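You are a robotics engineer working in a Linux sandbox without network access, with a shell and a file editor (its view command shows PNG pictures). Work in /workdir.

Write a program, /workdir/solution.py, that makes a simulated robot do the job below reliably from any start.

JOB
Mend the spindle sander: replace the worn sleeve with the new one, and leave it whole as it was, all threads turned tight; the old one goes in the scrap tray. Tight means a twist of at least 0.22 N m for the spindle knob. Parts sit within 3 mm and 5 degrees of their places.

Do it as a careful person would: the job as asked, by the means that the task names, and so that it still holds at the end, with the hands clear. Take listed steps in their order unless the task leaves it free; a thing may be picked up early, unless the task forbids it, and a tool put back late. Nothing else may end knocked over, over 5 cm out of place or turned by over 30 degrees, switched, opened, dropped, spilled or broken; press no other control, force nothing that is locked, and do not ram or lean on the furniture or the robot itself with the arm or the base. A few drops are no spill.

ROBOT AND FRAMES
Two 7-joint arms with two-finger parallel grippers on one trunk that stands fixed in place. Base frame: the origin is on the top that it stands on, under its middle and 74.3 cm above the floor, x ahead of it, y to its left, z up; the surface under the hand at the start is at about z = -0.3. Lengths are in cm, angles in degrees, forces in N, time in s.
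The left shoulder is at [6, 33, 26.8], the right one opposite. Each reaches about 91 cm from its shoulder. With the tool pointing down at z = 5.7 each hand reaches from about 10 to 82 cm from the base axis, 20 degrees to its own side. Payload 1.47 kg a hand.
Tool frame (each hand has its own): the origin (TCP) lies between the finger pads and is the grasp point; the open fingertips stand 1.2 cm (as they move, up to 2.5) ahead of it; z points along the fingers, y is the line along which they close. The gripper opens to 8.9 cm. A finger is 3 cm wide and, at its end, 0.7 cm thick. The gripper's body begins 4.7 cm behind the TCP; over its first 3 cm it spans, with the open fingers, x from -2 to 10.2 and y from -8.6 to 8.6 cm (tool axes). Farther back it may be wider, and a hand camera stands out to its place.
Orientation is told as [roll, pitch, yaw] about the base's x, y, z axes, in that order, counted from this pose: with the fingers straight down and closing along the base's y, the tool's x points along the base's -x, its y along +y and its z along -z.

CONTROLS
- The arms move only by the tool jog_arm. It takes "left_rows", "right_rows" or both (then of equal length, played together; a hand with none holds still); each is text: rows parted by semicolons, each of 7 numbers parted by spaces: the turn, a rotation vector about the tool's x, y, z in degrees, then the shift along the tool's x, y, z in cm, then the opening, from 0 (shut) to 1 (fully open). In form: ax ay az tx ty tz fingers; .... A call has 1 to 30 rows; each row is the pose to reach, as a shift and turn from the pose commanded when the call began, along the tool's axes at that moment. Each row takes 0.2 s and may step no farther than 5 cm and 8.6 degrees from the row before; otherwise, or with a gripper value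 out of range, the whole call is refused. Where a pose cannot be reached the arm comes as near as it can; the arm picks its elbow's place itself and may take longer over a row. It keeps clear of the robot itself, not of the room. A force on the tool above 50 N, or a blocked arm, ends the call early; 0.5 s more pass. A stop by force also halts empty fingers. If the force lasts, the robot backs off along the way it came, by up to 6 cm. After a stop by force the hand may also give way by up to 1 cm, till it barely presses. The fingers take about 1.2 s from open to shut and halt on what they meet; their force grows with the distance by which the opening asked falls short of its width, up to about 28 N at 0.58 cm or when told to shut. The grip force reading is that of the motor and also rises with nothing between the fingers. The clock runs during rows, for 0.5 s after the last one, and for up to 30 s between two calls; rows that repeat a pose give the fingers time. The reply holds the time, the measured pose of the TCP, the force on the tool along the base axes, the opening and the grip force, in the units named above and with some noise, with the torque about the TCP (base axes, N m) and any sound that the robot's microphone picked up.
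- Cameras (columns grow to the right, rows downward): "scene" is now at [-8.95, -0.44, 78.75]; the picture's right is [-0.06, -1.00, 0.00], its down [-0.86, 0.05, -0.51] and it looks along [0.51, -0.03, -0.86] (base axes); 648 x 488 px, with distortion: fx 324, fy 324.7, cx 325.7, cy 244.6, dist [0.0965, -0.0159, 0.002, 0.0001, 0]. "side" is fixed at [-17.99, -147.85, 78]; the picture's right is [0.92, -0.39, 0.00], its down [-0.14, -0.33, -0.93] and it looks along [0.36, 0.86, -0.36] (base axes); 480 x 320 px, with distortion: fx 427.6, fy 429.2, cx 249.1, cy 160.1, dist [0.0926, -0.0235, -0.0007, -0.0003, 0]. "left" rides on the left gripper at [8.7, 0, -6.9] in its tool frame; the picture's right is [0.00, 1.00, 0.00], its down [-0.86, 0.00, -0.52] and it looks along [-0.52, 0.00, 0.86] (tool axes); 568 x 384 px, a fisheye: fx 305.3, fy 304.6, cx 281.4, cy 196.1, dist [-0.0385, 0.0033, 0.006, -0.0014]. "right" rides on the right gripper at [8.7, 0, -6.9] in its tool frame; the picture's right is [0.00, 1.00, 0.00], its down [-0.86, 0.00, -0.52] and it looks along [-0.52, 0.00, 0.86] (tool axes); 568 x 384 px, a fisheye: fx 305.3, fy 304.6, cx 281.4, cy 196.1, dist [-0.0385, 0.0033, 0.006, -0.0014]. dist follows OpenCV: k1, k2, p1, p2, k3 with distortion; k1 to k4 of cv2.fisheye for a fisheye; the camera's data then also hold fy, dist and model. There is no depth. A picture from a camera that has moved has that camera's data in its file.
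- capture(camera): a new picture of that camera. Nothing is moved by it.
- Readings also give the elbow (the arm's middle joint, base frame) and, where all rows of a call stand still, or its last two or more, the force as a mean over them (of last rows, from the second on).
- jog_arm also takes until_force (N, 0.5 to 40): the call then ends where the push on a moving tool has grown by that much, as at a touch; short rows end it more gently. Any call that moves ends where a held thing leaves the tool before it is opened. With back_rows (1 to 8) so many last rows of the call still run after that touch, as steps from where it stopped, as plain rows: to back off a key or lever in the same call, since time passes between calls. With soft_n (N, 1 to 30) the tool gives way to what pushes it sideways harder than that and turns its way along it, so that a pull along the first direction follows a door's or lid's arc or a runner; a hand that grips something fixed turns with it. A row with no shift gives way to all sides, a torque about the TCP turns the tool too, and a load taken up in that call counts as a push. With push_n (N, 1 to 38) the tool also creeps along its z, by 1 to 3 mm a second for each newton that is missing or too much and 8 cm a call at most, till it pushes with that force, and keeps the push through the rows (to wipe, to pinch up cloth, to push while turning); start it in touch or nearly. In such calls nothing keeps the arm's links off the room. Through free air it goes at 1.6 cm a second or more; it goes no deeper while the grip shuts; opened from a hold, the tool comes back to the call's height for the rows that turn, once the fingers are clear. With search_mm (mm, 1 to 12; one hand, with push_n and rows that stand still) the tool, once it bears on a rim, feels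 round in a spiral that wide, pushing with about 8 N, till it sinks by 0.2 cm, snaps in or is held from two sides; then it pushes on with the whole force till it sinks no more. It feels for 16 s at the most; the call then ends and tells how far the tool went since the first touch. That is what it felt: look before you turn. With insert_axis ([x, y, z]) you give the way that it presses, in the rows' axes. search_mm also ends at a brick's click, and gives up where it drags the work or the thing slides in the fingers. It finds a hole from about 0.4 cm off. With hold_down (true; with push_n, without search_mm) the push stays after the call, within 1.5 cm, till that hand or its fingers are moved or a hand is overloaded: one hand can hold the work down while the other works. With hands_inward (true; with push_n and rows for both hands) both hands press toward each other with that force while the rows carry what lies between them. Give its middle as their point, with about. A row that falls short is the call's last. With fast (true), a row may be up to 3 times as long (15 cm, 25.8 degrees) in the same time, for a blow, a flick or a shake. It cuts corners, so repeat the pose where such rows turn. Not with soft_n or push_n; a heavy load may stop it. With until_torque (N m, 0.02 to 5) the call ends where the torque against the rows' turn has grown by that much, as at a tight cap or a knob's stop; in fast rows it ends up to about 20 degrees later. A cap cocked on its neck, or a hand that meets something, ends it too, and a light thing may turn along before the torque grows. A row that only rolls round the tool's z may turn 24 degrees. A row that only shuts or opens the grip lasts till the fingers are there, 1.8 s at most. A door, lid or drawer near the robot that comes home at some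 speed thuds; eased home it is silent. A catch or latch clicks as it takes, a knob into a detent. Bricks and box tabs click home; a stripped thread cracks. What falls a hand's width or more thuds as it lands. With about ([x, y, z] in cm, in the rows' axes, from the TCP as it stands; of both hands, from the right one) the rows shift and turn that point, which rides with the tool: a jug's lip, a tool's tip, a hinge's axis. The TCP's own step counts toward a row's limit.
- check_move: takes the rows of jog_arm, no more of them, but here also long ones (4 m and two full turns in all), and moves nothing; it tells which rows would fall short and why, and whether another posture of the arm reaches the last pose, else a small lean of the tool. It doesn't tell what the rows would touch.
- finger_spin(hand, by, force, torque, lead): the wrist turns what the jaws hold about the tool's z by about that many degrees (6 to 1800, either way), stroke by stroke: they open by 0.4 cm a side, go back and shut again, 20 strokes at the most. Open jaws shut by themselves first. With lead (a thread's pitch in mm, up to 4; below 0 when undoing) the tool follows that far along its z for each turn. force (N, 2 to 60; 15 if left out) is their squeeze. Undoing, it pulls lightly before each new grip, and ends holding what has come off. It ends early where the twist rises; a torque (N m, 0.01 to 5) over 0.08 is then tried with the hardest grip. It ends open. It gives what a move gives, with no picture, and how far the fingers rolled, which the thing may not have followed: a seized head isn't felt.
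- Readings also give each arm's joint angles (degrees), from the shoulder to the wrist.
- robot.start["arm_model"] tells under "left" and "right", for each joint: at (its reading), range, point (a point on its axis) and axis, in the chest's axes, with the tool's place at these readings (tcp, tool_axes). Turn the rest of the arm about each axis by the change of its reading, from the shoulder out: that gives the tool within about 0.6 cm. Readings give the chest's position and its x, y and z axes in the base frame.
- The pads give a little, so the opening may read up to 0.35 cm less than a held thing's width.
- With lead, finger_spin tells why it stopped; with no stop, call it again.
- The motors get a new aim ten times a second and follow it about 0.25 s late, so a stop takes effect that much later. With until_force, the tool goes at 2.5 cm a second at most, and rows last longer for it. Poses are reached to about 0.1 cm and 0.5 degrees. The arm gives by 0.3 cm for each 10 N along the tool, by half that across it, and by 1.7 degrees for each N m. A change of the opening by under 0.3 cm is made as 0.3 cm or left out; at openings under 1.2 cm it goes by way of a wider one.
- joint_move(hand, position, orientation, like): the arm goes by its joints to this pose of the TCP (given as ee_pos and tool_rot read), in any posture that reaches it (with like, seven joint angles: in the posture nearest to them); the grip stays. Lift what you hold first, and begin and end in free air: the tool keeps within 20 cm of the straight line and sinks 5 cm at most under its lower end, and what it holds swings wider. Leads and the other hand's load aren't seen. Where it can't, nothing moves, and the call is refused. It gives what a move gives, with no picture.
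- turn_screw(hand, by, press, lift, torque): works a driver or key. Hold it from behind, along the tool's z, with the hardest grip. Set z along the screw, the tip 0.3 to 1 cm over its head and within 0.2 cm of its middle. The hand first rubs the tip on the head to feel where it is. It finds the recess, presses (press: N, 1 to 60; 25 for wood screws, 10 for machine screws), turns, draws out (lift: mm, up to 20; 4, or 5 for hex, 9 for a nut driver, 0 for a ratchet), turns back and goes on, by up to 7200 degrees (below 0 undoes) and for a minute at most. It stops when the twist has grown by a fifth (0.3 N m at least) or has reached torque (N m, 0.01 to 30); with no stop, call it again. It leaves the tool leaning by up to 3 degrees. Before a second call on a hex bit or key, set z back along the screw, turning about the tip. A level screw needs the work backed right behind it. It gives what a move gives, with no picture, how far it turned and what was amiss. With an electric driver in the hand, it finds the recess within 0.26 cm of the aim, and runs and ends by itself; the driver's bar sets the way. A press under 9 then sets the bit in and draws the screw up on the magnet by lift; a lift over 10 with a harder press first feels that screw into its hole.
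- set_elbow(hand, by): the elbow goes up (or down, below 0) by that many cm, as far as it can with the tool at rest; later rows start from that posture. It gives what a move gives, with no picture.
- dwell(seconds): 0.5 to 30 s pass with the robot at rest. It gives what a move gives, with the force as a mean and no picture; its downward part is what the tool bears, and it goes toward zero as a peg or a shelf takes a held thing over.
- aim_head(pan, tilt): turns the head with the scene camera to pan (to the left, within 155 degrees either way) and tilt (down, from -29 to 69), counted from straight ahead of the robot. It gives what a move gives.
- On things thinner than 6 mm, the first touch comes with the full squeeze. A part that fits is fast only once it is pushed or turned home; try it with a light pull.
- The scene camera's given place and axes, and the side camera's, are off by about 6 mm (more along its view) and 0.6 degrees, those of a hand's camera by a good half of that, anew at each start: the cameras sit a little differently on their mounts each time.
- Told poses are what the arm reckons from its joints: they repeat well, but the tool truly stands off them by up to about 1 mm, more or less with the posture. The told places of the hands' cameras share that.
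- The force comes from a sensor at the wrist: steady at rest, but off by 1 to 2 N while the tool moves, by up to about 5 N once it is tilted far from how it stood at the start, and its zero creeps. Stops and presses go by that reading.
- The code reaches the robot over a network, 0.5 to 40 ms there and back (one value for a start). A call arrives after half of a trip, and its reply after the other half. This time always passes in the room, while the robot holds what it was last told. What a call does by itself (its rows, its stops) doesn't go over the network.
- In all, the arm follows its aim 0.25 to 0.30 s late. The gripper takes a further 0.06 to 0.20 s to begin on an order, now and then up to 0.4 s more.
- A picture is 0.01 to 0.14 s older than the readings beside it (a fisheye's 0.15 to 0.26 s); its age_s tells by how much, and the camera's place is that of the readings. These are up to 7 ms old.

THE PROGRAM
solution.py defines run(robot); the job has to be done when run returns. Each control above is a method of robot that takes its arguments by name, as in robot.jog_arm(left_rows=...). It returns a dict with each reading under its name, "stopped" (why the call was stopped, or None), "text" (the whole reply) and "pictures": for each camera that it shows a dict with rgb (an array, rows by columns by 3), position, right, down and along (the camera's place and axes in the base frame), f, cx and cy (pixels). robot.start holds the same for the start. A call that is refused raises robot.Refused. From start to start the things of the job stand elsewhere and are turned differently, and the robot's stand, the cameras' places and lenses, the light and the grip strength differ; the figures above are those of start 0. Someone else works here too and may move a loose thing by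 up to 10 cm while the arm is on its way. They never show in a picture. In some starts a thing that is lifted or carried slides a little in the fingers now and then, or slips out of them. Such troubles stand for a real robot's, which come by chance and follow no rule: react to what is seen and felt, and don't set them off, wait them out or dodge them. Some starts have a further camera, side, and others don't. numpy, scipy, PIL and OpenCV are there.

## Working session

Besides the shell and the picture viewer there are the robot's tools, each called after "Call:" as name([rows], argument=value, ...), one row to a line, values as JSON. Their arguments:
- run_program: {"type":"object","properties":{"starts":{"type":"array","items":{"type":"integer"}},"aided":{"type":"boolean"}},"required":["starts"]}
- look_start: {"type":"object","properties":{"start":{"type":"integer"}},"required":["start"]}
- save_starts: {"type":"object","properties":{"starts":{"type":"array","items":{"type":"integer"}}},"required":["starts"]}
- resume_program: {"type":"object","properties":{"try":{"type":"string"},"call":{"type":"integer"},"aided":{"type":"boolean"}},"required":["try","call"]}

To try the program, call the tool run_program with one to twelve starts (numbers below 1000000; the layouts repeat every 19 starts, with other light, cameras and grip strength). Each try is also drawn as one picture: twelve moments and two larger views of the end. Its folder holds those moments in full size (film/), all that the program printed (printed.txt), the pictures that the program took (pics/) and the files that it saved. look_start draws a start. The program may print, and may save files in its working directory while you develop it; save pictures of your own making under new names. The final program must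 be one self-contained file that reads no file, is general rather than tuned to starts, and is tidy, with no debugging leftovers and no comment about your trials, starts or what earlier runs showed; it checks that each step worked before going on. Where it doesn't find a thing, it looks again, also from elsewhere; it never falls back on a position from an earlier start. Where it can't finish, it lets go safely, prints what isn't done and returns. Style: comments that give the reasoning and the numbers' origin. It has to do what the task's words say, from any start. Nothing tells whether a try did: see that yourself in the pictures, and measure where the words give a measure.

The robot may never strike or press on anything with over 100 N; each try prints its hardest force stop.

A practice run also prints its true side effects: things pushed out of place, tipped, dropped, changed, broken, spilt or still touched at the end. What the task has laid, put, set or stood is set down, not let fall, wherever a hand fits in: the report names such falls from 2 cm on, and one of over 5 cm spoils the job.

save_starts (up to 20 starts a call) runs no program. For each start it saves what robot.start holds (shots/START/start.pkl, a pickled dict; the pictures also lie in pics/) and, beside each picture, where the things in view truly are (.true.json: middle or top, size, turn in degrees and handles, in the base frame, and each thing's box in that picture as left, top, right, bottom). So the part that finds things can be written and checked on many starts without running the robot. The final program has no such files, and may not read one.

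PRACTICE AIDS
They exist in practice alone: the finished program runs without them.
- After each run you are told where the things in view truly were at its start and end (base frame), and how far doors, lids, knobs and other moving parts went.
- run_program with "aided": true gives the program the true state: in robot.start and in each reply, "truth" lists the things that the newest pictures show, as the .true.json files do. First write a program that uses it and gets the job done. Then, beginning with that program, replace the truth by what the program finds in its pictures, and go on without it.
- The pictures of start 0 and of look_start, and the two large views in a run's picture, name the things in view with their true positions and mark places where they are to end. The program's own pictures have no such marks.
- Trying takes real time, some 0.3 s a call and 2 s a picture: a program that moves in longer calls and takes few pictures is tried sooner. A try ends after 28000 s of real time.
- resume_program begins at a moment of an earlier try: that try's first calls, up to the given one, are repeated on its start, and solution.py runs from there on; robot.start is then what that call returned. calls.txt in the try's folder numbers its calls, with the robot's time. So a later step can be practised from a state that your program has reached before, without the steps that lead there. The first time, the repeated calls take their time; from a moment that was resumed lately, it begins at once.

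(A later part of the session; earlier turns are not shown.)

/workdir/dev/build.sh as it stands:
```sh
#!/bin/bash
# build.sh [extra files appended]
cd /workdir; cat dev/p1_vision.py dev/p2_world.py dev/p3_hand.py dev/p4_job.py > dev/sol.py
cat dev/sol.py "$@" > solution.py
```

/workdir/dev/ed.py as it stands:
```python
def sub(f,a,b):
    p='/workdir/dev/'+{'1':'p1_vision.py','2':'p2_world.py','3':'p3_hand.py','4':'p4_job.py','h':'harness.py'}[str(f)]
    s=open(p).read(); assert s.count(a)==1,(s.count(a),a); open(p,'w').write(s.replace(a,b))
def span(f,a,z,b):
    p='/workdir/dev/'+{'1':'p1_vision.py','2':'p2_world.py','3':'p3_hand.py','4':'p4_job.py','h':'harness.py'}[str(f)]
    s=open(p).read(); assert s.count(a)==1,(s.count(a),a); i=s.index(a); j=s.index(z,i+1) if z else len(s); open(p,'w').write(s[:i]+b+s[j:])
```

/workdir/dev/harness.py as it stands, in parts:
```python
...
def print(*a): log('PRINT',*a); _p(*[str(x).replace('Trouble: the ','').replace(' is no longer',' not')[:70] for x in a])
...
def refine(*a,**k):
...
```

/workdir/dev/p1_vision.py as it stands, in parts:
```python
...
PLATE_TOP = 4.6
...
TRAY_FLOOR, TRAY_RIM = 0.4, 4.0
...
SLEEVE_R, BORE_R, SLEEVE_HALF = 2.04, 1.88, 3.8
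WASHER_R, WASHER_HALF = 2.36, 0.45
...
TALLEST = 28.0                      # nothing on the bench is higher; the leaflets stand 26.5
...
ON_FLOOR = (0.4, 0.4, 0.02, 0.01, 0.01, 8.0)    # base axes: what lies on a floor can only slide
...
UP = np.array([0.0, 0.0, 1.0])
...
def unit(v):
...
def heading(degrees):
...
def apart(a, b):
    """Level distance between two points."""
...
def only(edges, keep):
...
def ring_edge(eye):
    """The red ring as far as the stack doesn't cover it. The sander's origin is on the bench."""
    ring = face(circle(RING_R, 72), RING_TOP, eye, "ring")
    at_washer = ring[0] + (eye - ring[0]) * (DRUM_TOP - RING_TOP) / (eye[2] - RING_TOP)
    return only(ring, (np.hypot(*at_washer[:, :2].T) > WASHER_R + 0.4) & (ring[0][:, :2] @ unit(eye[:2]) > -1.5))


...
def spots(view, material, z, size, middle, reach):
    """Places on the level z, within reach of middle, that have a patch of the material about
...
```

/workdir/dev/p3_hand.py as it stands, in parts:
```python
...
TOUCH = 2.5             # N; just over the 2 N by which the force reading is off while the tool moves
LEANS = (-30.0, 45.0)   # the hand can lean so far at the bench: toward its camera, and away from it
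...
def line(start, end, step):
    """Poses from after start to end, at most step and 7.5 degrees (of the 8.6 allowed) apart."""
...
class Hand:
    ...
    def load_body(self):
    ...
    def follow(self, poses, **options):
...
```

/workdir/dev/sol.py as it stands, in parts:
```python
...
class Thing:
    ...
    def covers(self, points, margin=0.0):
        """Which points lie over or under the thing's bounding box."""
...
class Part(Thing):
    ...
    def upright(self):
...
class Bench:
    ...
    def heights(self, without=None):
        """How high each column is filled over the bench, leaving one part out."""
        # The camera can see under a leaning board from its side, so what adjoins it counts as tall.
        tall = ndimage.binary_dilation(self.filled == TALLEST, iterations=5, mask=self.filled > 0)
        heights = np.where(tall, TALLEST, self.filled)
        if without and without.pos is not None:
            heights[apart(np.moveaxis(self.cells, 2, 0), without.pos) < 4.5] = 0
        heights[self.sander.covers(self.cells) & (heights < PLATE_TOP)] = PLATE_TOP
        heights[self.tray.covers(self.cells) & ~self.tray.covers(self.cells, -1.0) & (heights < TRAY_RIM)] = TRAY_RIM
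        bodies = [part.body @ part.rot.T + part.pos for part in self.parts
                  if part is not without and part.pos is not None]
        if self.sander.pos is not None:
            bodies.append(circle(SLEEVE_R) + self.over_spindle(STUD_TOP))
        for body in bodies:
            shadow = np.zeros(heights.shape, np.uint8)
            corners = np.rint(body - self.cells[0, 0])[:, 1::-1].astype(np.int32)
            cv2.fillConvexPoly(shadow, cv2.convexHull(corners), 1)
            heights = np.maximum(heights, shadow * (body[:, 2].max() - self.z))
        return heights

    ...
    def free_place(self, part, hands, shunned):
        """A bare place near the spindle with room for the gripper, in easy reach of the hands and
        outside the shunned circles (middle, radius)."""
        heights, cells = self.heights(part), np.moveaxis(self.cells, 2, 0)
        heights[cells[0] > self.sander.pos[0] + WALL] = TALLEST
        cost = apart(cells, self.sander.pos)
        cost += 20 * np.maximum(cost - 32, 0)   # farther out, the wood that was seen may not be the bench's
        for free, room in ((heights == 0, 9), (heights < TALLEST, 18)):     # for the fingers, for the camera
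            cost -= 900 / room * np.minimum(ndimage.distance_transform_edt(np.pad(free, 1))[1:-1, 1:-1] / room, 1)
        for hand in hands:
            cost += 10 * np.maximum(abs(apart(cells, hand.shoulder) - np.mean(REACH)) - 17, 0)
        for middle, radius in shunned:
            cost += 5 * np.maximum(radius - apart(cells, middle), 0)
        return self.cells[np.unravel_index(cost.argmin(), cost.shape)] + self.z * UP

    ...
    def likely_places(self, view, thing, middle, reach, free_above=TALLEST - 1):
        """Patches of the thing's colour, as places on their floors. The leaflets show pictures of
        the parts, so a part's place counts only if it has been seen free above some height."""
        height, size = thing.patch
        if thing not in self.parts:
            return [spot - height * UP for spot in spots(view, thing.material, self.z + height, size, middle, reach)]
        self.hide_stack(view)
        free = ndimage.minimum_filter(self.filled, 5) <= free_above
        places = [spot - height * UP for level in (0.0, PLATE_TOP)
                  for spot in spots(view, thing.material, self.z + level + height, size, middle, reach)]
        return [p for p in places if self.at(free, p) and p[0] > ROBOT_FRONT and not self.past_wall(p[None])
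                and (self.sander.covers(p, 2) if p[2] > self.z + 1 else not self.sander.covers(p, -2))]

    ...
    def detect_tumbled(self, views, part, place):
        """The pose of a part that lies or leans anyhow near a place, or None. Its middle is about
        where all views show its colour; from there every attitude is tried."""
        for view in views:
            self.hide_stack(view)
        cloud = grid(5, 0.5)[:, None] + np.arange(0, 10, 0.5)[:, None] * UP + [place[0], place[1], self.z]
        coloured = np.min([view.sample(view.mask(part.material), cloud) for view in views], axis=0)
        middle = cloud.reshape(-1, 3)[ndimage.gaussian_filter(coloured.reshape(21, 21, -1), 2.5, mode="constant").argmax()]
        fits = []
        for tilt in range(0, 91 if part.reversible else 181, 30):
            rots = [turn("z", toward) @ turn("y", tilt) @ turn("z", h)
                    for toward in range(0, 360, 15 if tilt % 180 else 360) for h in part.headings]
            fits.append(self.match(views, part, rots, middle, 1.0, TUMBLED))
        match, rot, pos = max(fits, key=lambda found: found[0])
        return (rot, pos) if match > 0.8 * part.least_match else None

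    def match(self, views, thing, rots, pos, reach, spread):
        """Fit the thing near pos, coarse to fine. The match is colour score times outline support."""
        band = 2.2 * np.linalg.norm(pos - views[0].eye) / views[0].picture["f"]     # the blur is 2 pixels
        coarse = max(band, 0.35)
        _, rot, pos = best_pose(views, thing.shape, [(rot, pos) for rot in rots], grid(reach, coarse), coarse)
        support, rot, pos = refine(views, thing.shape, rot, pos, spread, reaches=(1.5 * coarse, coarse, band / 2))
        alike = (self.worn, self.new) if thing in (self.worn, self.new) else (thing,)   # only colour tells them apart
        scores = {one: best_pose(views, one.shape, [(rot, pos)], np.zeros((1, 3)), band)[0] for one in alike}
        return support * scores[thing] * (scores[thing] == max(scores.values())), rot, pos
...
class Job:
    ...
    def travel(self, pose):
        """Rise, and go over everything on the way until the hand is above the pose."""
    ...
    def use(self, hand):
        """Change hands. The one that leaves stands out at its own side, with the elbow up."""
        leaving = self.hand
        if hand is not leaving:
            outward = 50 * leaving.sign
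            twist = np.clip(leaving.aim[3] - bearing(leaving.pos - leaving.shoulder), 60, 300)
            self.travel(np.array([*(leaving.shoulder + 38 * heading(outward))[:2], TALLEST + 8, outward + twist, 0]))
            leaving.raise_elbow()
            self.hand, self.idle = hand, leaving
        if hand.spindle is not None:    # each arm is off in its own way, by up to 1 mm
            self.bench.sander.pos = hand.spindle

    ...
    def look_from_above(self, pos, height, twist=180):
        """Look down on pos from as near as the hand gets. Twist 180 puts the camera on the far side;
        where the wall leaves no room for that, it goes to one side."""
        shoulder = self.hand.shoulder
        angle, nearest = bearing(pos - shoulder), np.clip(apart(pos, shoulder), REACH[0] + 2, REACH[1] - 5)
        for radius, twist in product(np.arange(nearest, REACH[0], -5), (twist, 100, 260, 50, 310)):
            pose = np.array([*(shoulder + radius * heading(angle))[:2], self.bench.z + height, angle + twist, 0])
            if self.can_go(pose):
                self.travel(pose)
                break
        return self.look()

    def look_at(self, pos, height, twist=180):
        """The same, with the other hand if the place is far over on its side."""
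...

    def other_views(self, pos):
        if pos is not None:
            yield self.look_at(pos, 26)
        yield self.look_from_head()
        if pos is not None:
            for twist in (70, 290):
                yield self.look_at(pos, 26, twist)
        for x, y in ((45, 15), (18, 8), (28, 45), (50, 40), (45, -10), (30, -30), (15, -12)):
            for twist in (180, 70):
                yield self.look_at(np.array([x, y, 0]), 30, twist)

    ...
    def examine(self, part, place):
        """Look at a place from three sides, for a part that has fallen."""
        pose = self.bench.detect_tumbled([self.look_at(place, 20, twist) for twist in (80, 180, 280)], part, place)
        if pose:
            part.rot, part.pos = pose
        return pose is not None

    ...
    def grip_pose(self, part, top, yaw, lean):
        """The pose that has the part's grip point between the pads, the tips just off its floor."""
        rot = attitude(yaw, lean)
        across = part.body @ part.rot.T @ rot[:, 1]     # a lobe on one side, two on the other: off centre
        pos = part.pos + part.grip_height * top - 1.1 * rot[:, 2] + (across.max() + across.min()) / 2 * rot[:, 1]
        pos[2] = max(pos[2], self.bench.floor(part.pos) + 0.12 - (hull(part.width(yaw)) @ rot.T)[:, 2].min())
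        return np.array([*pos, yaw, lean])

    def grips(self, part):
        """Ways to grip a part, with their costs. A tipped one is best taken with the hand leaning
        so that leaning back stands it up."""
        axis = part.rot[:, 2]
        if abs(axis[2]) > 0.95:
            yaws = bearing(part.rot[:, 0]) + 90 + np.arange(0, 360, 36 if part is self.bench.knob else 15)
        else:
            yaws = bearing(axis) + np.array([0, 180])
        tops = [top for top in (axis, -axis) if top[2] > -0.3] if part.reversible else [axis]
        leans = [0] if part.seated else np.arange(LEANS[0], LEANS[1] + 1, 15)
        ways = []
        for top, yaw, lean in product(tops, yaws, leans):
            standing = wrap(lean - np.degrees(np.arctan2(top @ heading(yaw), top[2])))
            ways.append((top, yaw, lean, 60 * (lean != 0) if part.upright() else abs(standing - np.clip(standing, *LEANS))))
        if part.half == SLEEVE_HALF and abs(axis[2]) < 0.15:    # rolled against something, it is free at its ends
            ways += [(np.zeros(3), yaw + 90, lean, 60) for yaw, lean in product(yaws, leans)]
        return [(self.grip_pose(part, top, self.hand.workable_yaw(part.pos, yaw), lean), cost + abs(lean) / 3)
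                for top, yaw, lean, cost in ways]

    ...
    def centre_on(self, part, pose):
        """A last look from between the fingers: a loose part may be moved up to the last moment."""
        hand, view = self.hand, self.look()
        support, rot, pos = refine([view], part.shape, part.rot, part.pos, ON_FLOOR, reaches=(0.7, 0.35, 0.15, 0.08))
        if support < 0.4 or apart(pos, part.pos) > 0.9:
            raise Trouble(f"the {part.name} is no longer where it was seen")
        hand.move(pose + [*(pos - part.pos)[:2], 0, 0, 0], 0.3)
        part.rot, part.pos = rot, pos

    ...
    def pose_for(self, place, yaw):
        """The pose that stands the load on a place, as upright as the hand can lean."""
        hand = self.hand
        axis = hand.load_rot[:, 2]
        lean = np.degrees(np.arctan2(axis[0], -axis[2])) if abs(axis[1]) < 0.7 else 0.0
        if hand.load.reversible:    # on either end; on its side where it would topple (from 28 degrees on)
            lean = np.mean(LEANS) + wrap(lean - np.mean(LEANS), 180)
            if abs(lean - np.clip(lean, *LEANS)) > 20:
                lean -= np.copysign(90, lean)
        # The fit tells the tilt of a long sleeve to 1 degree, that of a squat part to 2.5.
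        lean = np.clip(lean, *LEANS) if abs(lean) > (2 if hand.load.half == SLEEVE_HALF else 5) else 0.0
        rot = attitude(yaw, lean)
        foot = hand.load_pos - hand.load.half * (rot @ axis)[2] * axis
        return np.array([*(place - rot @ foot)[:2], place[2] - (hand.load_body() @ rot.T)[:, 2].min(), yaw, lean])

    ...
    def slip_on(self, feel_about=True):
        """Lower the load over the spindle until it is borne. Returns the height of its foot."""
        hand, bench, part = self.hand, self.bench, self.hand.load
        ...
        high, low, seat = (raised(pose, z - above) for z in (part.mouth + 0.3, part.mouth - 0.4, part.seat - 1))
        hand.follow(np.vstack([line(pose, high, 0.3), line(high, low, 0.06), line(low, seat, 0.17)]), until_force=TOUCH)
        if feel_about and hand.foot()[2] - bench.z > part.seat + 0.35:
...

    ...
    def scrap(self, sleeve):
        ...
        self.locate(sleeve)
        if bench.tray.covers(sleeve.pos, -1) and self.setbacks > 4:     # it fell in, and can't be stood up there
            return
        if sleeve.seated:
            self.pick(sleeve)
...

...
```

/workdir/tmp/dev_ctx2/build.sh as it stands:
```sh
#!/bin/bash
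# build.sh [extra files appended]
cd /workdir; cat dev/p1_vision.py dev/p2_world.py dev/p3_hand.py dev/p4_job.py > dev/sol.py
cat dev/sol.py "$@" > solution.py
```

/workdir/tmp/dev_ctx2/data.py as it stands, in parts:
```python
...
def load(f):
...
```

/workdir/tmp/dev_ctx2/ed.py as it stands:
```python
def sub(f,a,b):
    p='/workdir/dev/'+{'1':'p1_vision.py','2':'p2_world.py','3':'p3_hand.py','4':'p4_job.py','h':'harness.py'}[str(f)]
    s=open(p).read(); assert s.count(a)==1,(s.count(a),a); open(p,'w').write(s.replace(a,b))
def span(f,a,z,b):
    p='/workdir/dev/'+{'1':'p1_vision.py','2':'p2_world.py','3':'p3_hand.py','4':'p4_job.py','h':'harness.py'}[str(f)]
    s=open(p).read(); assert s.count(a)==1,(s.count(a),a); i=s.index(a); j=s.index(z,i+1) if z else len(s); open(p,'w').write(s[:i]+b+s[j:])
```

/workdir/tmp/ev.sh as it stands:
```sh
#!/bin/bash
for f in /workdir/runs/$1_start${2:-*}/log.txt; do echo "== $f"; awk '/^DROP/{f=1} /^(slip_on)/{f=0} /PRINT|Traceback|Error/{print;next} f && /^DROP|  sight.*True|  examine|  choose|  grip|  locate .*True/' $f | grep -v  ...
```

```bash
cd /workdir/dev; python - <<'E'
from ed import *
sub(1,'''    return only(ring, (np.hypot(*at_washer[:, :2].T) > WASHER_R + 0.4) & (ring[0][:, :2] @ unit(eye[:2]) > -1.5))''',
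'''    in_front = ring[0][:, :2] @ unit(eye[:2]) > -1.5
    return only(ring, in_front & (np.hypot(*at_washer[:, :2].T) > WASHER_R + 0.4))''')
sub(2,'''        heights[self.tray.covers(self.cells) & ~self.tray.covers(self.cells, -1.0) & (heights < TRAY_RIM)] = TRAY_RIM''',
'''        rim = self.tray.covers(self.cells) & ~self.tray.covers(self.cells, -1.0)
        heights[rim & (heights < TRAY_RIM)] = TRAY_RIM''')
sub(2,'''            cost -= 900 / room * np.minimum(ndimage.distance_transform_edt(np.pad(free, 1))[1:-1, 1:-1] / room, 1)''',
'''            clearance = ndimage.distance_transform_edt(np.pad(free, 1))[1:-1, 1:-1]
            cost -= 900 / room * np.minimum(clearance / room, 1)''')
sub(2,'''        height, size = thing.patch
        if thing not in self.parts:
            return [spot - height * UP for spot in spots(view, thing.material, self.z + height, size, middle, reach)]
''','''        def on_level(z):
            height, size = thing.patch
            return [spot - height * UP for spot in spots(view, thing.material, z + height, size, middle, reach)]

        if thing not in self.parts:
            return on_level(self.z)
''')
sub(2,'''        places = [spot - height * UP for level in (0.0, PLATE_TOP)
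                  for spot in spots(view, thing.material, self.z + level + height, size, middle, reach)]
''','''        places = on_level(self.z) + on_level(self.z + PLATE_TOP)
''')
sub(2,'''        middle = cloud.reshape(-1, 3)[ndimage.gaussian_filter(coloured.reshape(21, 21, -1), 2.5, mode="constant").argmax()]''',
'''        density = ndimage.gaussian_filter(coloured.reshape(21, 21, -1), 2.5, mode="constant")
        middle = cloud.reshape(-1, 3)[density.argmax()]''')
sub(2,'''        support, rot, pos = refine(views, thing.shape, rot, pos, spread, reaches=(1.5 * coarse, coarse, band / 2))
        alike = (self.worn, self.new) if thing in (self.worn, self.new) else (thing,)   # only colour tells them apart
''','''        reaches = (1.5 * coarse, coarse, band / 2)
        support, rot, pos = refine(views, thing.shape, rot, pos, spread, reaches=reaches)
        # Only their colour tells the sleeves apart.
        alike = (self.worn, self.new) if thing in (self.worn, self.new) else (thing,)
''')
sub(4,'''            self.travel(np.array([*(leaving.shoulder + 38 * heading(outward))[:2], TALLEST + 8, outward + twist, 0]))''',
'''            x, y, _ = leaving.shoulder + 38 * heading(outward)
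            self.travel(np.array([x, y, TALLEST + 8, outward + twist, 0]))''')
sub(4,'''            pose = np.array([*(shoulder + radius * heading(angle))[:2], self.bench.z + height, angle + twist, 0])''',
'''            x, y, _ = shoulder + radius * heading(angle)
            pose = np.array([x, y, self.bench.z + height, angle + twist, 0])''')
sub(4,'''        pose = self.bench.detect_tumbled([self.look_at(place, 20, twist) for twist in (80, 180, 280)], part, place)''',
'''        views = [self.look_at(place, 20, twist) for twist in (80, 180, 280)]
        pose = self.bench.detect_tumbled(views, part, place)''')
sub(4,'''        pos = part.pos + part.grip_height * top - 1.1 * rot[:, 2] + (across.max() + across.min()) / 2 * rot[:, 1]''',
'''        point = part.pos + part.grip_height * top + (across.max() + across.min()) / 2 * rot[:, 1]
        pos = point - 1.1 * rot[:, 2]                   # half way from the TCP to the fingertips''')
sub(4,'''            ways.append((top, yaw, lean, 60 * (lean != 0) if part.upright() else abs(standing - np.clip(standing, *LEANS))))
        if part.half == SLEEVE_HALF and abs(axis[2]) < 0.15:    # rolled against something, it is free at its ends
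''','''            tilt_left = abs(standing - np.clip(standing, *LEANS))
            ways.append((top, yaw, lean, 60 * (lean != 0) if part.upright() else tilt_left))
        if part.half == SLEEVE_HALF and abs(axis[2]) < 0.15:    # rolled against something, its ends are free
''')
sub(4,'''        support, rot, pos = refine([view], part.shape, part.rot, part.pos, ON_FLOOR, reaches=(0.7, 0.35, 0.15, 0.08))''',
'''        reaches = (0.7, 0.35, 0.15, 0.08)
        support, rot, pos = refine([view], part.shape, part.rot, part.pos, ON_FLOOR, reaches=reaches)''')
sub(4,'''        hand.follow(np.vstack([line(pose, high, 0.3), line(high, low, 0.06), line(low, seat, 0.17)]), until_force=TOUCH)''',
'''        way = np.vstack([line(pose, high, 0.3), line(high, low, 0.06), line(low, seat, 0.17)])
        hand.follow(way, until_force=TOUCH)''')
sub(4,'''        return np.array([*(place - rot @ foot)[:2], place[2] - (hand.load_body() @ rot.T)[:, 2].min(), yaw, lean])''',
'''        lowest = (hand.load_body() @ rot.T)[:, 2].min()
        return np.array([*(place - rot @ foot)[:2], place[2] - lowest, yaw, lean])''')
sub(4,'''        if bench.tray.covers(sleeve.pos, -1) and self.setbacks > 4:     # it fell in, and can't be stood up there
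            return
''','''        if bench.tray.covers(sleeve.pos, -1) and self.setbacks > 4:
            return      # it fell in, and can't be stood up there
''')
sub(4,'''    def other_views(self, pos):
''','''    def other_views(self, pos):
        """Views for a search: round the last known place, from the head, then all over the bench."""
''')
E
cd ..; dev/build.sh dev/harness.py; python -c "import solution"; awk 'length>112{print FILENAME":"FNR}' dev/p?_*.py
```

```text
(no output)
```

Call:
run_program(starts=[38,42,43,49,51,52,53,58,69,73,75,77])

```text
start 38: the program ran to its end; ended at 491 s after 300 calls; force stops 0; side effects: none; picture: runs/035_start38/film.png
truly, at the start (base frame, cm): new sleeve middle [37.9, 17.8, 3.7], turned 21.0 degrees; drum washer middle [34.0, 0.5, 12.5], turned -91.0 degrees; spindle knob middle [34.0, 0.4, 14.2], turned -91.0 degrees; worn sleeve middle [34.0, 0.5, 8.3], turned -91.0 degrees; scrap tray top [33.7, -21.5, 0.3], turned -91.0 degrees; leaflet middle [56.5, -19.7, 13.2], turned -85.0 degrees; scrap tray middle [33.7, -21.5, 1.9], turned -91.0 degrees
truly, at the end (base frame, cm): new sleeve middle [34.1, 0.5, 8.3], turned 21.0 degrees; drum washer middle [34.0, 0.6, 12.5], turned -92.0 degrees; spindle knob middle [34.1, 0.6, 14.2], turned 36.0 degrees; worn sleeve middle [33.9, -21.6, 4.1], turned -121.0 degrees; scrap tray top [33.7, -21.5, 0.3], turned -91.0 degrees; scrap tray middle [33.7, -21.5, 1.9], turned -91.0 degrees; leaflet middle [56.5, -19.7, 13.2], turned -85.0 degrees
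The sander has its new sleeve and the knob is tight; the worn sleeve i

start 42: the program ran to its end; ended at 521 s after 326 calls; force stops 0; side effects: none; picture: runs/035_start42/film.png
truly, at the start (base frame, cm): new sleeve middle [40.3, 11.1, 2.9], turned 23.0 degrees; drum washer middle [25.8, 0.9, 11.8], turned -97.0 degrees; spindle knob middle [25.8, 0.8, 13.5], turned -97.0 degrees; worn sleeve middle [25.8, 0.9, 7.5], turned -97.0 degrees; scrap tray top [23.1, -20.9, -0.5], turned -97.0 degrees; leaflet middle [45.8, -28.0, 12.4], turned -100.0 degrees; scrap tray middle [23.1, -20.9, 1.1], turned -97.0 degrees; pale diagonal middle [37.0, 41.3, 1.0], turned -97.0 degrees; pale diagonal middle [41.5, 40.8, 1.0], turned -97.0 degrees; pale diagonal middle [32.6, 41.9, 1.0], turned -97.0 degrees; diagonal holder middle [34.8, 41.6, -0.1], turned -97.0 degrees; pale diagonal middle [28.1, 42.4, 1.0], turned -97.0 degrees
truly, at the end (base frame, cm): new sleeve middle [25.7, 1.0, 7.5], turned 23.0 degrees; drum washer middle [25.8, 1.0, 11.8], turned 179.0 degrees; spindle knob middle [25.9, 0.8, 13.5], turned -50.0 degrees; worn sleeve middle [23.2, -20.8, 3.3], turned -96.0 degrees; scrap tray top [23.1, -20.9, -0.5], turned -97.0 degrees; scrap tray middle [23.1, -20.9, 1.1], turned -97.0 degrees; leaflet middle [45.8, -28.0, 12.4], turned -100.0 degrees
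The sander has its new sleeve and the knob is tight; the worn sleeve i

start 43: the program ran to its end; ended at 547 s after 337 calls; force stops 0; side effects: none; picture: runs/035_start43/film.png
truly, at the start (base frame, cm): new sleeve middle [25.2, 20.8, 3.2], turned -116.0 degrees; drum washer middle [34.5, -0.3, 12.0], turned -86.0 degrees; spindle knob middle [34.5, -0.5, 13.7], turned -86.0 degrees; worn sleeve middle [34.5, -0.3, 7.8], turned -86.0 degrees; scrap tray top [36.0, -22.3, -0.2], turned -86.0 degrees; leaflet middle [58.6, -19.1, 12.6], turned -81.0 degrees; scrap tray middle [36.0, -22.3, 1.4], turned -86.0 degrees
truly, at the end (base frame, cm): new sleeve middle [34.5, -0.3, 7.8], turned -131.0 degrees; drum washer middle [34.4, -0.3, 12.0], turned -88.0 degrees; spindle knob middle [34.6, -0.2, 13.7], turned 36.0 degrees; worn sleeve middle [35.9, -22.1, 3.6], turned -105.0 degrees; scrap tray top [36.0, -22.3, -0.2], turned -86.0 degrees; scrap tray middle [36.0, -22.3, 1.4], turned -86.0 degrees; leaflet middle [58.6, -19.1, 12.6], turned -81.0 degrees
worn sleeve not in the fingers
The sander has its new sleeve and the knob is tight; the worn sleeve i

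start 49: the program ran to its end; ended at 546 s after 336 calls; force stops 0; side effects: none; picture: runs/035_start49/film.png
truly, at the start (base frame, cm): new sleeve middle [21.5, 20.9, 3.7], turned 107.0 degrees; drum washer middle [28.2, 4.8, 12.5], turned -91.0 degrees; spindle knob middle [28.2, 4.6, 14.2], turned -91.0 degrees; worn sleeve middle [28.2, 4.8, 8.3], turned -91.0 degrees; scrap tray top [27.8, -17.2, 0.3], turned -91.0 degrees; leaflet middle [55.1, -12.8, 13.1], turned -86.0 degrees; scrap tray middle [27.8, -17.2, 1.9], turned -91.0 degrees; pale diagonal middle [35.3, 46.1, 1.8], turned -91.0 degrees; pale diagonal middle [39.8, 46.0, 1.8], turned -91.0 degrees; pale diagonal middle [30.8, 46.2, 1.8], turned -91.0 degrees; diagonal holder middle [33.1, 46.2, 0.7], turned -91.0 degrees; pale diagonal middle [26.3, 46.3, 1.8], turned -91.0 degrees
truly, at the end (base frame, cm): new sleeve middle [28.2, 4.8, 8.3], turned 58.0 degrees; drum washer middle [28.2, 4.8, 12.5], turned -93.0 degrees; spindle knob middle [28.3, 4.9, 14.2], turned 70.0 degrees; worn sleeve middle [27.9, -17.3, 4.1], turned -90.0 degrees; scrap tray top [27.7, -17.2, 0.3], turned -91.0 degrees; scrap tray middle [27.7, -17.2, 1.9], turned -91.0 degrees; leaflet middle [55.1, -12.8, 13.1], turned -86.0 degrees
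knob not where it was seen
The sander has its new sleeve and the knob is tight; the worn sleeve i

start 51: the program ran to its end; ended at 538 s after 333 calls; force stops 0; side effects: none; picture: runs/035_start51/film.png
truly, at the start (base frame, cm): new sleeve middle [31.8, 21.7, 2.9], turned -7.0 degrees; drum washer middle [26.0, 7.4, 11.8], turned -88.0 degrees; spindle knob middle [26.0, 7.2, 13.5], turned -88.0 degrees; worn sleeve middle [26.0, 7.4, 7.5], turned -88.0 degrees; scrap tray top [26.7, -14.6, -0.5], turned -88.0 degrees; leaflet middle [49.6, -10.4, 12.4], turned -88.0 degrees; scrap tray middle [26.7, -14.6, 1.1], turned -88.0 degrees; pale diagonal middle [31.0, 49.0, 1.0], turned -88.0 degrees
truly, at the end (base frame, cm): new sleeve middle [26.1, 7.3, 7.5], turned -8.0 degrees; drum washer middle [26.1, 7.4, 11.8], turned -83.0 degrees; spindle knob middle [25.9, 7.3, 13.5], turned -147.0 degrees; worn sleeve middle [26.9, -14.5, 3.3], turned -88.0 degrees; scrap tray top [26.7, -14.6, -0.5], turned -88.0 degrees; scrap tray middle [26.7, -14.6, 1.1], turned -88.0 degrees; leaflet middle [49.6, -10.4, 12.4], turned -88.0 degrees
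washer not in the fingers
knob not where it was seen
The sander has its new sleeve and the knob is tight; the worn sleeve i

start 52: the program ran to its end; ended at 535 s after 322 calls; force stops 0; side effects: none; picture: runs/035_start52/film.png
truly, at the start (base frame, cm): new sleeve middle [20.8, 20.3, 3.7], turned -68.0 degrees; drum washer middle [24.0, -0.3, 12.5], turned -91.0 degrees; spindle knob middle [24.0, -0.4, 14.2], turned -91.0 degrees; worn sleeve middle [24.0, -0.3, 8.3], turned -91.0 degrees; scrap tray top [23.7, -22.3, 0.3], turned -91.0 degrees; leaflet middle [48.6, -24.0, 13.1], turned -100.0 degrees; pale diagonal middle [35.1, 41.1, 1.8], turned -91.0 degrees; pale diagonal middle [30.6, 41.2, 1.8], turned -91.0 degrees; pale diagonal middle [26.1, 41.2, 1.8], turned -91.0 degrees; diagonal holder middle [28.3, 41.2, 0.7], turned -91.0 degrees; scrap tray middle [23.7, -22.3, 1.9], turned -91.0 degrees; pale diagonal middle [21.6, 41.2, 1.8], turned -91.0 degrees
truly, at the end (base frame, cm): new sleeve middle [24.0, -0.3, 8.3], turned -114.0 degrees; drum washer middle [23.9, -0.3, 12.5], turned -114.0 degrees; spindle knob middle [23.9, -0.2, 14.2], turned 114.0 degrees; worn sleeve middle [24.0, -22.2, 4.1], turned -93.0 degrees; scrap tray top [23.8, -22.3, 0.3], turned -91.0 degrees; scrap tray middle [23.8, -22.3, 1.9], turned -91.0 degrees; leaflet middle [48.6, -24.0, 13.1], turned -100.0 degrees
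The sander has its new sleeve and the knob is tight; the worn sleeve i

start 53: the program ran to its end; ended at 497 s after 301 calls; force stops 0; side effects: none; picture: runs/035_start53/film.png
truly, at the start (base frame, cm): new sleeve middle [27.8, 20.5, 3.0], turned 56.0 degrees; drum washer middle [27.6, 3.1, 11.8], turned -92.0 degrees; spindle knob middle [27.6, 3.0, 13.5], turned -92.0 degrees; worn sleeve middle [27.6, 3.1, 7.6], turned -92.0 degrees; scrap tray top [26.8, -18.9, -0.4], turned -92.0 degrees; leaflet middle [49.3, -16.3, 12.4], turned -99.0 degrees; scrap tray middle [26.8, -18.9, 1.2], turned -92.0 degrees; pale diagonal middle [35.3, 44.4, 1.1], turned -92.0 degrees; pale diagonal middle [30.8, 44.5, 1.1], turned -92.0 degrees; pale diagonal middle [39.8, 44.2, 1.1], turned -92.0 degrees; pale diagonal middle [26.3, 44.7, 1.1], turned -92.0 degrees; diagonal holder middle [33.1, 44.5, 0.0], turned -92.0 degrees
truly, at the end (base frame, cm): new sleeve middle [27.7, 3.1, 7.6], turned 41.0 degrees; drum washer middle [27.7, 3.1, 11.8], turned -94.0 degrees; spindle knob middle [27.7, 3.3, 13.5], turned 66.0 degrees; worn sleeve middle [26.9, -18.9, 3.4], turned -77.0 degrees; scrap tray top [26.8, -18.8, -0.4], turned -92.0 degrees; leaflet middle [49.3, -16.3, 12.4], turned -99.0 degrees; scrap tray middle [26.8, -18.8, 1.2], turned -92.0 degrees
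The sander has its new sleeve and the knob is tight; the worn sleeve i

start 58: the program ran to its end; ended at 549 s after 326 calls; force stops 1, the hardest at 50 N; side effects: none; picture: runs/035_start58/film.png
truly, at the start (base frame, cm): new sleeve middle [17.2, 27.2, 2.9], turned -20.0 degrees; drum washer middle [22.2, 4.1, 11.7], turned -87.0 degrees; spindle knob middle [22.2, 4.0, 13.4], turned -87.0 degrees; worn sleeve middle [22.2, 4.1, 7.5], turned -87.0 degrees; scrap tray top [23.1, -17.8, -0.5], turned -87.0 degrees; leaflet middle [43.6, -21.1, 12.3], turned -85.0 degrees; pale diagonal middle [31.1, 46.1, 1.0], turned -87.0 degrees; pale diagonal middle [26.6, 45.9, 1.0], turned -87.0 degrees; pale diagonal middle [22.1, 45.7, 1.0], turned -87.0 degrees; diagonal holder middle [24.3, 45.8, -0.1], turned -87.0 degrees
truly, at the end (base frame, cm): new sleeve middle [22.2, 4.1, 7.5], turned -36.0 degrees; drum washer middle [22.2, 4.1, 11.7], turned -85.0 degrees; spindle knob middle [22.0, 4.2, 13.4], turned 168.0 degrees; worn sleeve middle [23.0, -17.8, 3.3], turned -87.0 degrees; scrap tray top [23.2, -17.8, -0.5], turned -87.0 degrees; scrap tray middle [23.2, -17.8, 1.1], turned -87.0 degrees; leaflet middle [43.6, -21.1, 12.3], turned -85.0 degrees
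The sander has its new sleeve and the knob is tight; the worn sleeve i

start 69: the program ran to its end; ended at 582 s after 344 calls; force stops 0; side effects: none; picture: runs/035_start69/film.png
truly, at the start (base frame, cm): new sleeve middle [12.0, 24.6, 3.3], turned -30.0 degrees; drum washer middle [19.3, 4.9, 12.2], turned -85.0 degrees; spindle knob middle [19.3, 4.7, 13.9], turned -85.0 degrees; worn sleeve middle [19.3, 4.9, 7.9], turned -85.0 degrees; scrap tray top [21.1, -17.0, -0.1], turned -85.0 degrees; leaflet middle [43.8, -13.6, 12.8], turned -76.0 degrees
truly, at the end (base frame, cm): new sleeve middle [19.3, 4.9, 7.9], turned -76.0 degrees; drum washer middle [19.3, 5.0, 12.2], turned -96.0 degrees; spindle knob middle [19.1, 4.8, 13.9], turned -162.0 degrees; worn sleeve middle [21.2, -17.2, 3.7], turned -85.0 degrees; scrap tray top [21.1, -17.0, -0.1], turned -85.0 degrees; scrap tray middle [21.1, -17.0, 1.5], turned -85.0 degrees; leaflet middle [43.8, -13.6, 12.8], turned -76.0 degrees
knob not where it was seen
The sander has its new sleeve and the knob is tight; the worn sleeve i

start 73: the program ran to its end; ended at 510 s after 310 calls; force stops 0; side effects: none; picture: runs/035_start73/film.png
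truly, at the start (base frame, cm): new sleeve middle [36.6, 5.0, 3.7], turned 69.0 degrees; drum washer middle [26.7, -7.3, 12.5], turned -93.0 degrees; spindle knob middle [26.7, -7.5, 14.2], turned -93.0 degrees; worn sleeve middle [26.7, -7.3, 8.3], turned -93.0 degrees; scrap tray top [25.7, -29.3, 0.3], turned -93.0 degrees; leaflet middle [46.2, -36.2, 13.1], turned -96.0 degrees; scrap tray middle [25.7, -29.3, 1.9], turned -93.0 degrees
truly, at the end (base frame, cm): new sleeve middle [26.7, -7.3, 8.3], turned 68.0 degrees; drum washer middle [26.8, -7.3, 12.5], turned -79.0 degrees; spindle knob middle [26.7, -7.2, 14.2], turned 118.0 degrees; worn sleeve middle [26.7, -29.3, 4.1], turned -62.0 degrees; scrap tray top [25.8, -29.3, 0.3], turned -93.0 degrees; scrap tray middle [25.8, -29.3, 1.9], turned -93.0 degrees; leaflet middle [46.2, -36.2, 13.1], turned -96.0 degrees
The sander has its new sleeve and the knob is tight; the worn sleeve i

start 75: the program ran to its end; ended at 535 s after 320 calls; force stops 0; side effects: none; picture: runs/035_start75/film.png
truly, at the start (base frame, cm): new sleeve middle [17.5, 16.5, 2.9], turned 150.0 degrees; drum washer middle [26.3, -0.4, 11.7], turned -94.0 degrees; spindle knob middle [26.3, -0.6, 13.4], turned -94.0 degrees; worn sleeve middle [26.3, -0.4, 7.5], turned -94.0 degrees; scrap tray top [24.7, -22.4, -0.5], turned -94.0 degrees; leaflet middle [49.8, -24.0, 12.3], turned -83.0 degrees; scrap tray middle [24.7, -22.4, 1.1], turned -94.0 degrees
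truly, at the end (base frame, cm): new sleeve middle [26.3, -0.4, 7.5], turned 150.0 degrees; drum washer middle [26.3, -0.4, 11.7], turned -120.0 degrees; spindle knob middle [26.4, -0.3, 13.4], turned 56.0 degrees; worn sleeve middle [24.6, -22.4, 3.3], turned -124.0 degrees; scrap tray top [24.7, -22.4, -0.5], turned -94.0 degrees; scrap tray middle [24.7, -22.4, 1.1], turned -94.0 degrees; leaflet middle [49.8, -24.0, 12.3], turned -83.0 degrees
The sander has its new sleeve and the knob is tight; the worn sleeve i

start 77: the program ran to its end; ended at 556 s after 318 calls; force stops 0; side effects: none; picture: runs/035_start77/film.png
truly, at the start (base frame, cm): new sleeve middle [17.2, 27.2, 3.4], turned -20.0 degrees; drum washer middle [22.2, 4.1, 12.2], turned -87.0 degrees; spindle knob middle [22.2, 4.0, 13.9], turned -87.0 degrees; worn sleeve middle [22.2, 4.1, 8.0], turned -87.0 degrees; scrap tray top [23.1, -17.8, 0.0], turned -87.0 degrees; leaflet middle [43.6, -21.1, 12.8], turned -85.0 degrees; pale diagonal middle [31.1, 46.1, 1.5], turned -87.0 degrees; pale diagonal middle [26.6, 45.9, 1.5], turned -87.0 degrees; scrap tray middle [23.1, -17.8, 1.6], turned -87.0 degrees; pale diagonal middle [22.1, 45.7, 1.5], turned -87.0 degrees; diagonal holder middle [24.3, 45.8, 0.4], turned -87.0 degrees; pale diagonal middle [17.6, 45.5, 1.5], turned -87.0 degrees
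truly, at the end (base frame, cm): new sleeve middle [22.2, 4.1, 8.0], turned -124.0 degrees; drum washer middle [22.2, 4.1, 12.2], turned -133.0 degrees; spindle knob middle [22.0, 4.2, 13.9], turned 170.0 degrees; worn sleeve middle [23.2, -17.8, 3.8], turned -132.0 degrees; scrap tray top [23.2, -17.8, 0.0], turned -87.0 degrees; scrap tray middle [23.2, -17.8, 1.6], turned -87.0 degrees; leaflet middle [43.6, -21.1, 12.8], turned -85.0 degrees
The sander has its new sleeve and the knob is tight; the worn sleeve i
```

```bash
cd /workdir; grep -B5 -A14 "no longer in the f" runs/035_start43/log.txt | grep -v "pic#" | cut -c1-170 | head -16; grep -B4 -A3 "passed its limit" runs/035_start58/log.txt | cut -c1-190; python tmp/tight.py 035 | cut -c1-200
```

```text
    157 jog r  t=262.2 p=[34.45, -0.31, 23.13] r=[0.1, -0.2, -150.1] f=[0.1, 0.1, -0.1] mz=0.0 o=4.08 g=6.8 q3,7=4,19  
  check_load worn sleeve sup=([0.92], 1) in=[0.01, 0.02, 3.27] tilt=0.2 foot=[0.01, -0.02, 16.69] 
  choose right [35.9, -22.4, 6.8, 210.0, 0.0]
    161 jog r  t=265.3 p=[36.99, -13.99, 23.61] r=[-0.1, 0.0, -150.0] f=[-0.2, 0.0, 0.3] mz=0.0 o=3.8 g=0.1 q3,7=-8,4 stopped in row 8 (right hand): the held thing left t
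PRINT Trouble: the worn sleeve is no longer in the fingers
scrap worn sleeve
find scrap tray
    163 jog r  t=267.9 p=[35.97, -22.33, 27.35] r=[0.1, 0.0, -160.3] f=[0.3, -0.1, 0.2] mz=0.0 o=3.8 g=0.0 q3,7=-10,6  
  sight scrap tray True match=([0.7], 1) pos=[36.02, -22.09, -0.64] tilt=0.0 
    167 jog r  t=272.5 p=[34.46, -0.27, 19.32] r=[0.1, -0.1, -131.1] f=[0.2, 0.0, -0.1] mz=0.0 o=3.8 g=0.0 q3,7=4,0  
    171 jog r  t=277.6 p=[34.52, -0.25, 19.38] r=[-0.1, -0.1, 128.9] f=[0.3, -0.1, 0.3] mz=0.0 o=3.8 g=0.1 q3,7=7,99  
    175 jog r  t=282.2 p=[34.46, -0.27, 16.43] r=[0.1, 0.1, -134.4] f=[0.2, 0.0, 0.2] mz=0.0 o=3.8 g=0.1 q3,7=7,3  
    176 jog r  t=285.8 p=[34.49, -0.25, 19.35] r=[0.2, 0.1, -31.3] f=[0.3, -0.3, 0.1] mz=0.0 o=3.8 g=0.0 q3,7=6,-100  
find worn sleeve
    180 jog r  t=291.2 p=[37.0, -13.97, 30.73] r=[-0.1, 0.1, -148.7] f=[0.2, -0.3, 0.3] mz=-0.01 o=3.8 g=0.1 q3,7=7,-2  
slip_on
    265 pic#34 left
  check_load knob sup=([0.97], 1) in=[-0.09, 0.1, 1.69] tilt=0.6 foot=[0.0, -0.06, 14.78] 
    266 jog l  t=438.8 p=[22.21, 4.13, 16.37] r=[0.0, 0.0, -96.9] f=[-0.3, 0.2, 0.1] mz=0.0 o=3.67 g=26.8 q3,7=44,123  
    267 jog l {'until_force': 2.5} t=440.6 p=[22.11, 4.22, 15.91] r=[-0.6, 0.3, -96.9] f=[3.9, 1.0, 0.8] mz=0.04 o=3.71 g=27.0 q3,7=45,123 stopped in row 7 (left hand): the force on the tool
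    269 pic#35 left
  check_load knob sup=([0.93], 1) in=[-0.12, 0.15, 1.87] tilt=1.0 foot=[-0.02, 0.06, 13.69] 
    270 jog l {'push_n': 3, 'until_torque': 0.15} t=446.9 p=[22.1, 3.99, 15.81] r=[-0.2, 0.0, -4.0] f=[3.6, -0.2, 2.2] mz=0.03 o=3.67 g=27.4 q3,7=1,-124  ['stops so far: 1, the hardest at 50
035_start38 r13.54 r13.42 r13.31 r13.24 r13.16 r13.05 S12.98 .41 .5 .72 .79 .71 T -.01 -.01 -.01 .02 .63 .53 .49 .5 T -.01 -.01 -.01
035_start42 r13.60 r13.50 r13.43 r13.31 r13.23 r13.13 S13.08 .33 .48 .4 .72 .76 .64 T .0 .0 -.01 .02 .63 .6 .11 .14 .17 .17 .2 .19 .2 .22 .23 .28 .24 .25 .31 .35 .41 .44 .49 F T -.01 -.01 -.01
035_start43 r13.62 r13.50 r13.37 r13.28 r13.19 r13.10 S13.02 .11 .26 .43 .62 .68 .58 T -.01 -.01 -.01 .05 .64 .47 .44 .46 T -.01 -.01 -.01
035_start49 r13.59 r13.50 r13.39 r13.26 r13.18 r13.10 S13.04 .23 .28 .28 .09 .76 .65 .71 .7 F T .0 -.01 -.01 -.03
035_start51 r13.53 r13.46 r13.39 r13.33 r13.26 r13.19 r13.09 S13.05 .31 .1 .67 .65 .77 .71 T .01 .0 .01 .15 .6 .61 .56 .58 T .0 .01 .0 .01
035_start52 r13.60 r13.51 r13.43 r13.34 r13.26 r13.18 S13.13 .35 .31 .72 .52 .67 .79 T .01 .01 .01 .04 .67 .68 .56 .64 T .01 .01 .01 .01
035_start53 r13.50 r13.41 r13.35 r13.23 r13.13 r13.05 S12.97 .18 .47 .54 .77 .83 T .0 .01 .0 -.02 .7 .57 .57 .47 T .0 .0 .0 .0
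035_start58 r13.59 r13.48 r13.37 r13.26 r13.15 r13.05 r12.95 S12.91 .47 .5 .52 .67 T -.01 -.01 .0 .27 .24 .7 .19 .57 .51 .55 T .0 -.01 .0
035_start69 r13.59 r13.50 r13.40 r13.28 r13.16 r13.06 r12.97 S12.89 .38 .4 .68 .79 .87 .7 T .02 .03 .04 -.17 .79 .7 .52 .54 T .03 .03 .04 .04
035_start73 r13.61 r13.51 r13.42 r13.33 r13.24 r13.13 S13.06 .39 .45 .63 .74 .36 .69 T .0 .01 .01 .15 .65 .45 .61 .55 T .01 .01 .01 .0
035_start75 r13.58 r13.47 r13.37 r13.25 r13.15 r13.06 S12.95 .42 .29 .68 .45 .71 .84 T .0 .0 .01 .14 .74 .22 .61 .54 .37 .58 T .01 .0 .0
035_start77 r13.60 r13.50 r13.40 r13.25 r13.16 r13.04 S12.95 .52 .73 .71 .69 T -.01 -.02 .0 .27 .66 .57 .57 .55 T .0 -.01 -.01 .0
```

Call:
save_starts(starts=[1000,2001,3002,4003,5004,6005,7006,8007,9008,10009,11010,12011,13012,14013,15014,16015,17016,18017,19018,20019])

```text
shots/1000: start.pkl, pics/000_scene.true.json, pics/000_right.true.json, pics/000_left.true.json, pics/000_side.true.json
shots/2001: start.pkl, pics/000_scene.true.json, pics/000_right.true.json, pics/000_left.true.json, pics/000_side.true.json
shots/3002: start.pkl, pics/000_scene.true.json, pics/000_right.true.json, pics/000_left.true.json, pics/000_side.true.json
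shots/4003: start.pkl, pics/000_scene.true.json, pics/000_right.true.json, pics/000_left.true.json, pics/000_side.true.json
shots/5004: start.pkl, pics/000_scene.true.json, pics/000_right.true.json, pics/000_left.true.json, pics/000_side.true.json
shots/6005: start.pkl, pics/000_scene.true.json, pics/000_right.true.json, pics/000_left.true.json, pics/000_side.true.json
shots/7006: start.pkl, pics/000_scene.true.json, pics/000_right.true.json, pics/000_left.true.json, pics/000_side.true.json
shots/8007: start.pkl, pics/000_scene.true.json, pics/000_right.true.json, pics/000_left.true.json, pics/000_side.true.json
shots/9008: start.pkl, pics/000_scene.true.json, pics/000_right.true.json, pics/000_left.true.json, pics/000_side.true.json
shots/10009: start.pkl, pics/000_scene.true.json, pics/000_right.true.json, pics/000_left.true.json, pics/000_side.true.json
shots/11010: start.pkl, pics/000_scene.true.json, pics/000_right.true.json, pics/000_left.true.json, pics/000_side.true.json
shots/12011: start.pkl, pics/000_scene.true.json, pics/000_right.true.json, pics/000_left.true.json, pics/000_side.true.json
shots/13012: start.pkl, pics/000_scene.true.json, pics/000_right.true.json, pics/000_left.true.json, pics/000_side.true.json
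shots/14013: start.pkl, pics/000_scene.true.json, pics/000_right.true.json, pics/000_left.true.json, pics/000_side.true.json
shots/15014: start.pkl, pics/000_scene.true.json, pics/000_right.true.json, pics/000_left.true.json, pics/000_side.true.json
shots/16015: start.pkl, pics/000_scene.true.json, pics/000_right.true.json, pics/000_left.true.json, pics/000_side.true.json
shots/17016: start.pkl, pics/000_scene.true.json, pics/000_right.true.json, pics/000_left.true.json, pics/000_side.true.json
shots/18017: start.pkl, pics/000_scene.true.json, pics/000_right.true.json, pics/000_left.true.json, pics/000_side.true.json
shots/19018: start.pkl, pics/000_scene.true.json, pics/000_right.true.json, pics/000_left.true.json, pics/000_side.true.json
shots/20019: start.pkl, pics/000_scene.true.json, pics/000_right.true.json, pics/000_left.true.json, pics/000_side.true.json
```

```bash
cd /workdir; cat > tmp/lay.py <<'E'
import glob,json,sys,numpy as np
R=[]
for d in glob.glob('shots/*'):
    n=int(d[6:]); T={}
    for f in glob.glob(d+'/pics/*.true.json'):
        j=json.load(open(f)); j=j if isinstance(j,list) else j.get('things') or j.get('truth')
        for t in j:
            if 'centre' in t: T[t['name']]=np.array(t['centre'])
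    s=T.get('worn sleeve',T.get('drum washer')); nw=T.get('new sleeve'); tr=T.get('scrap tray')
    f=lambda p: None if p is None else tuple(round(float(v)) for v in p[:2])
    R.append((n%19,n,f(s),f(nw),f(tr)))
from collections import defaultdict
G=defaultdict(lambda:defaultdict(list))
for r in sorted(R): G[r[0]][r[2:]].append(r[1])
for k,v in G.items(): print(k,' | '.join(f'{a}:{b}'.replace(' ','') for a,b in v.items()))
E
python tmp/lay.py; grep -A3 "^find worn" runs/035_start43/log.txt | head -0; tmp/ev.sh 035 43; awk '/no longer in the f/{f=1} /^put_on/{f=0} f' runs/035_start43/log.txt | grep "sight\|examine\|choose" | cut -c1-130
```

```text
0 ((34,0),(38,18),(34,-22)):[0,3002]
1 ((22,4),(17,27),None):[1] | ((22,4),(17,27),(23,-18)):[6005]
2 ((33,1),(44,23),(31,-21)):[2,9008]
3 ((26,0),(26,20),(28,-21)):[3,12011]
4 ((26,1),(40,11),(23,-21)):[4,15014]
5 ((34,0),(25,21),(36,-22)):[5,18017]
6 ((28,10),(43,21),(28,-12)):[6,2001]
7 ((32,0),(21,18),(33,-22)):[7,5004]
8 ((23,9),(44,22),(22,-13)):[8,8007]
9 ((27,5),(27,20),(24,-17)):[9,11010]
10 ((33,13),(35,30),(34,-9)):[10,14013]
11 ((28,5),(22,21),(28,-17)):[11,17016]
12 ((25,0),(17,20),(26,-22)):[12] | ((19,5),(12,25),(21,-17)):[1000] | ((19,5),(12,25),None):[20019]
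13 ((26,7),(32,22),(27,-15)):[13,4003]
14 ((24,0),(21,20),(24,-22)):[14,7006]
15 ((28,3),(28,20),(27,-19)):[15,10009]
16 ((27,-7),(37,5),(26,-29)):[16,13012]
17 ((28,0),(25,20),(26,-22)):[17,16015]
18 ((26,0),(18,16),(25,-22)):[18,19018]
== /workdir/runs/035_start43/log.txt
The sander has its new and the knob is tight; the worn sleeve is in the scrap tray.
  sight scrap tray True match=([0.7], 1) pos=[36.02, -22.09, -0.64] tilt=0.0 
  sight worn sleeve True match=([0.51], 1) pos=[40.08, -22.02, 3.55] tilt=0.0 
  sight worn sleeve True match=([0.55], 1) pos=[40.12, -22.06, 3.55] tilt=0.0 
  choose right [40.1, -22.1, 6.8, 59.9, 0.0]
  choose right [35.9, -22.1, 6.8, 179.9, 0.0]
  sight worn sleeve True match=([0.63], 1) pos=[35.95, -22.06, 3.56] tilt=0.0 
```

```bash
cd /workdir; grep -h "^    267" runs/035_start58/log.txt | cut -c120-400; for f in runs/0[123]*/log.txt; do grep -m1 "hardest at" $f | sed "s|^|${f:5:-8} |; s/ t=.* p=/ p=/; s/ r=.*hardest at/ /" | cut -c1-130; done
```

```text
 g=27.0 q3,7=45,123 stopped in row 7 (left hand): the force on the tool passed its limit at 50 N (the readings are from after the  ['stops so far: 1, the hardest at 50 N']
016_start1     130 jog l  p=[51.67, 15.24, 20.8]  57 N']
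023_start9     128 jog l {'push_n': 5, 'search_mm': 4} p=[26.71, 4.8, 16.45]  50 N']
025_start1     186 jog l  p=[22.26, 4.02, 14.96]  50 N']
025_start5     313 jog l  p=[34.55, 0.21, 16.65]  54 N']
028_start6     301 jog r  p=[64.31, -30.94, 31.22]  50 N']
029_start6     619 jog l  p=[44.55, -6.07, 26.98]  57 N']
035_start58     267 jog l {'until_force': 2.5} p=[22.11, 4.22, 15.91]  50 N']
```

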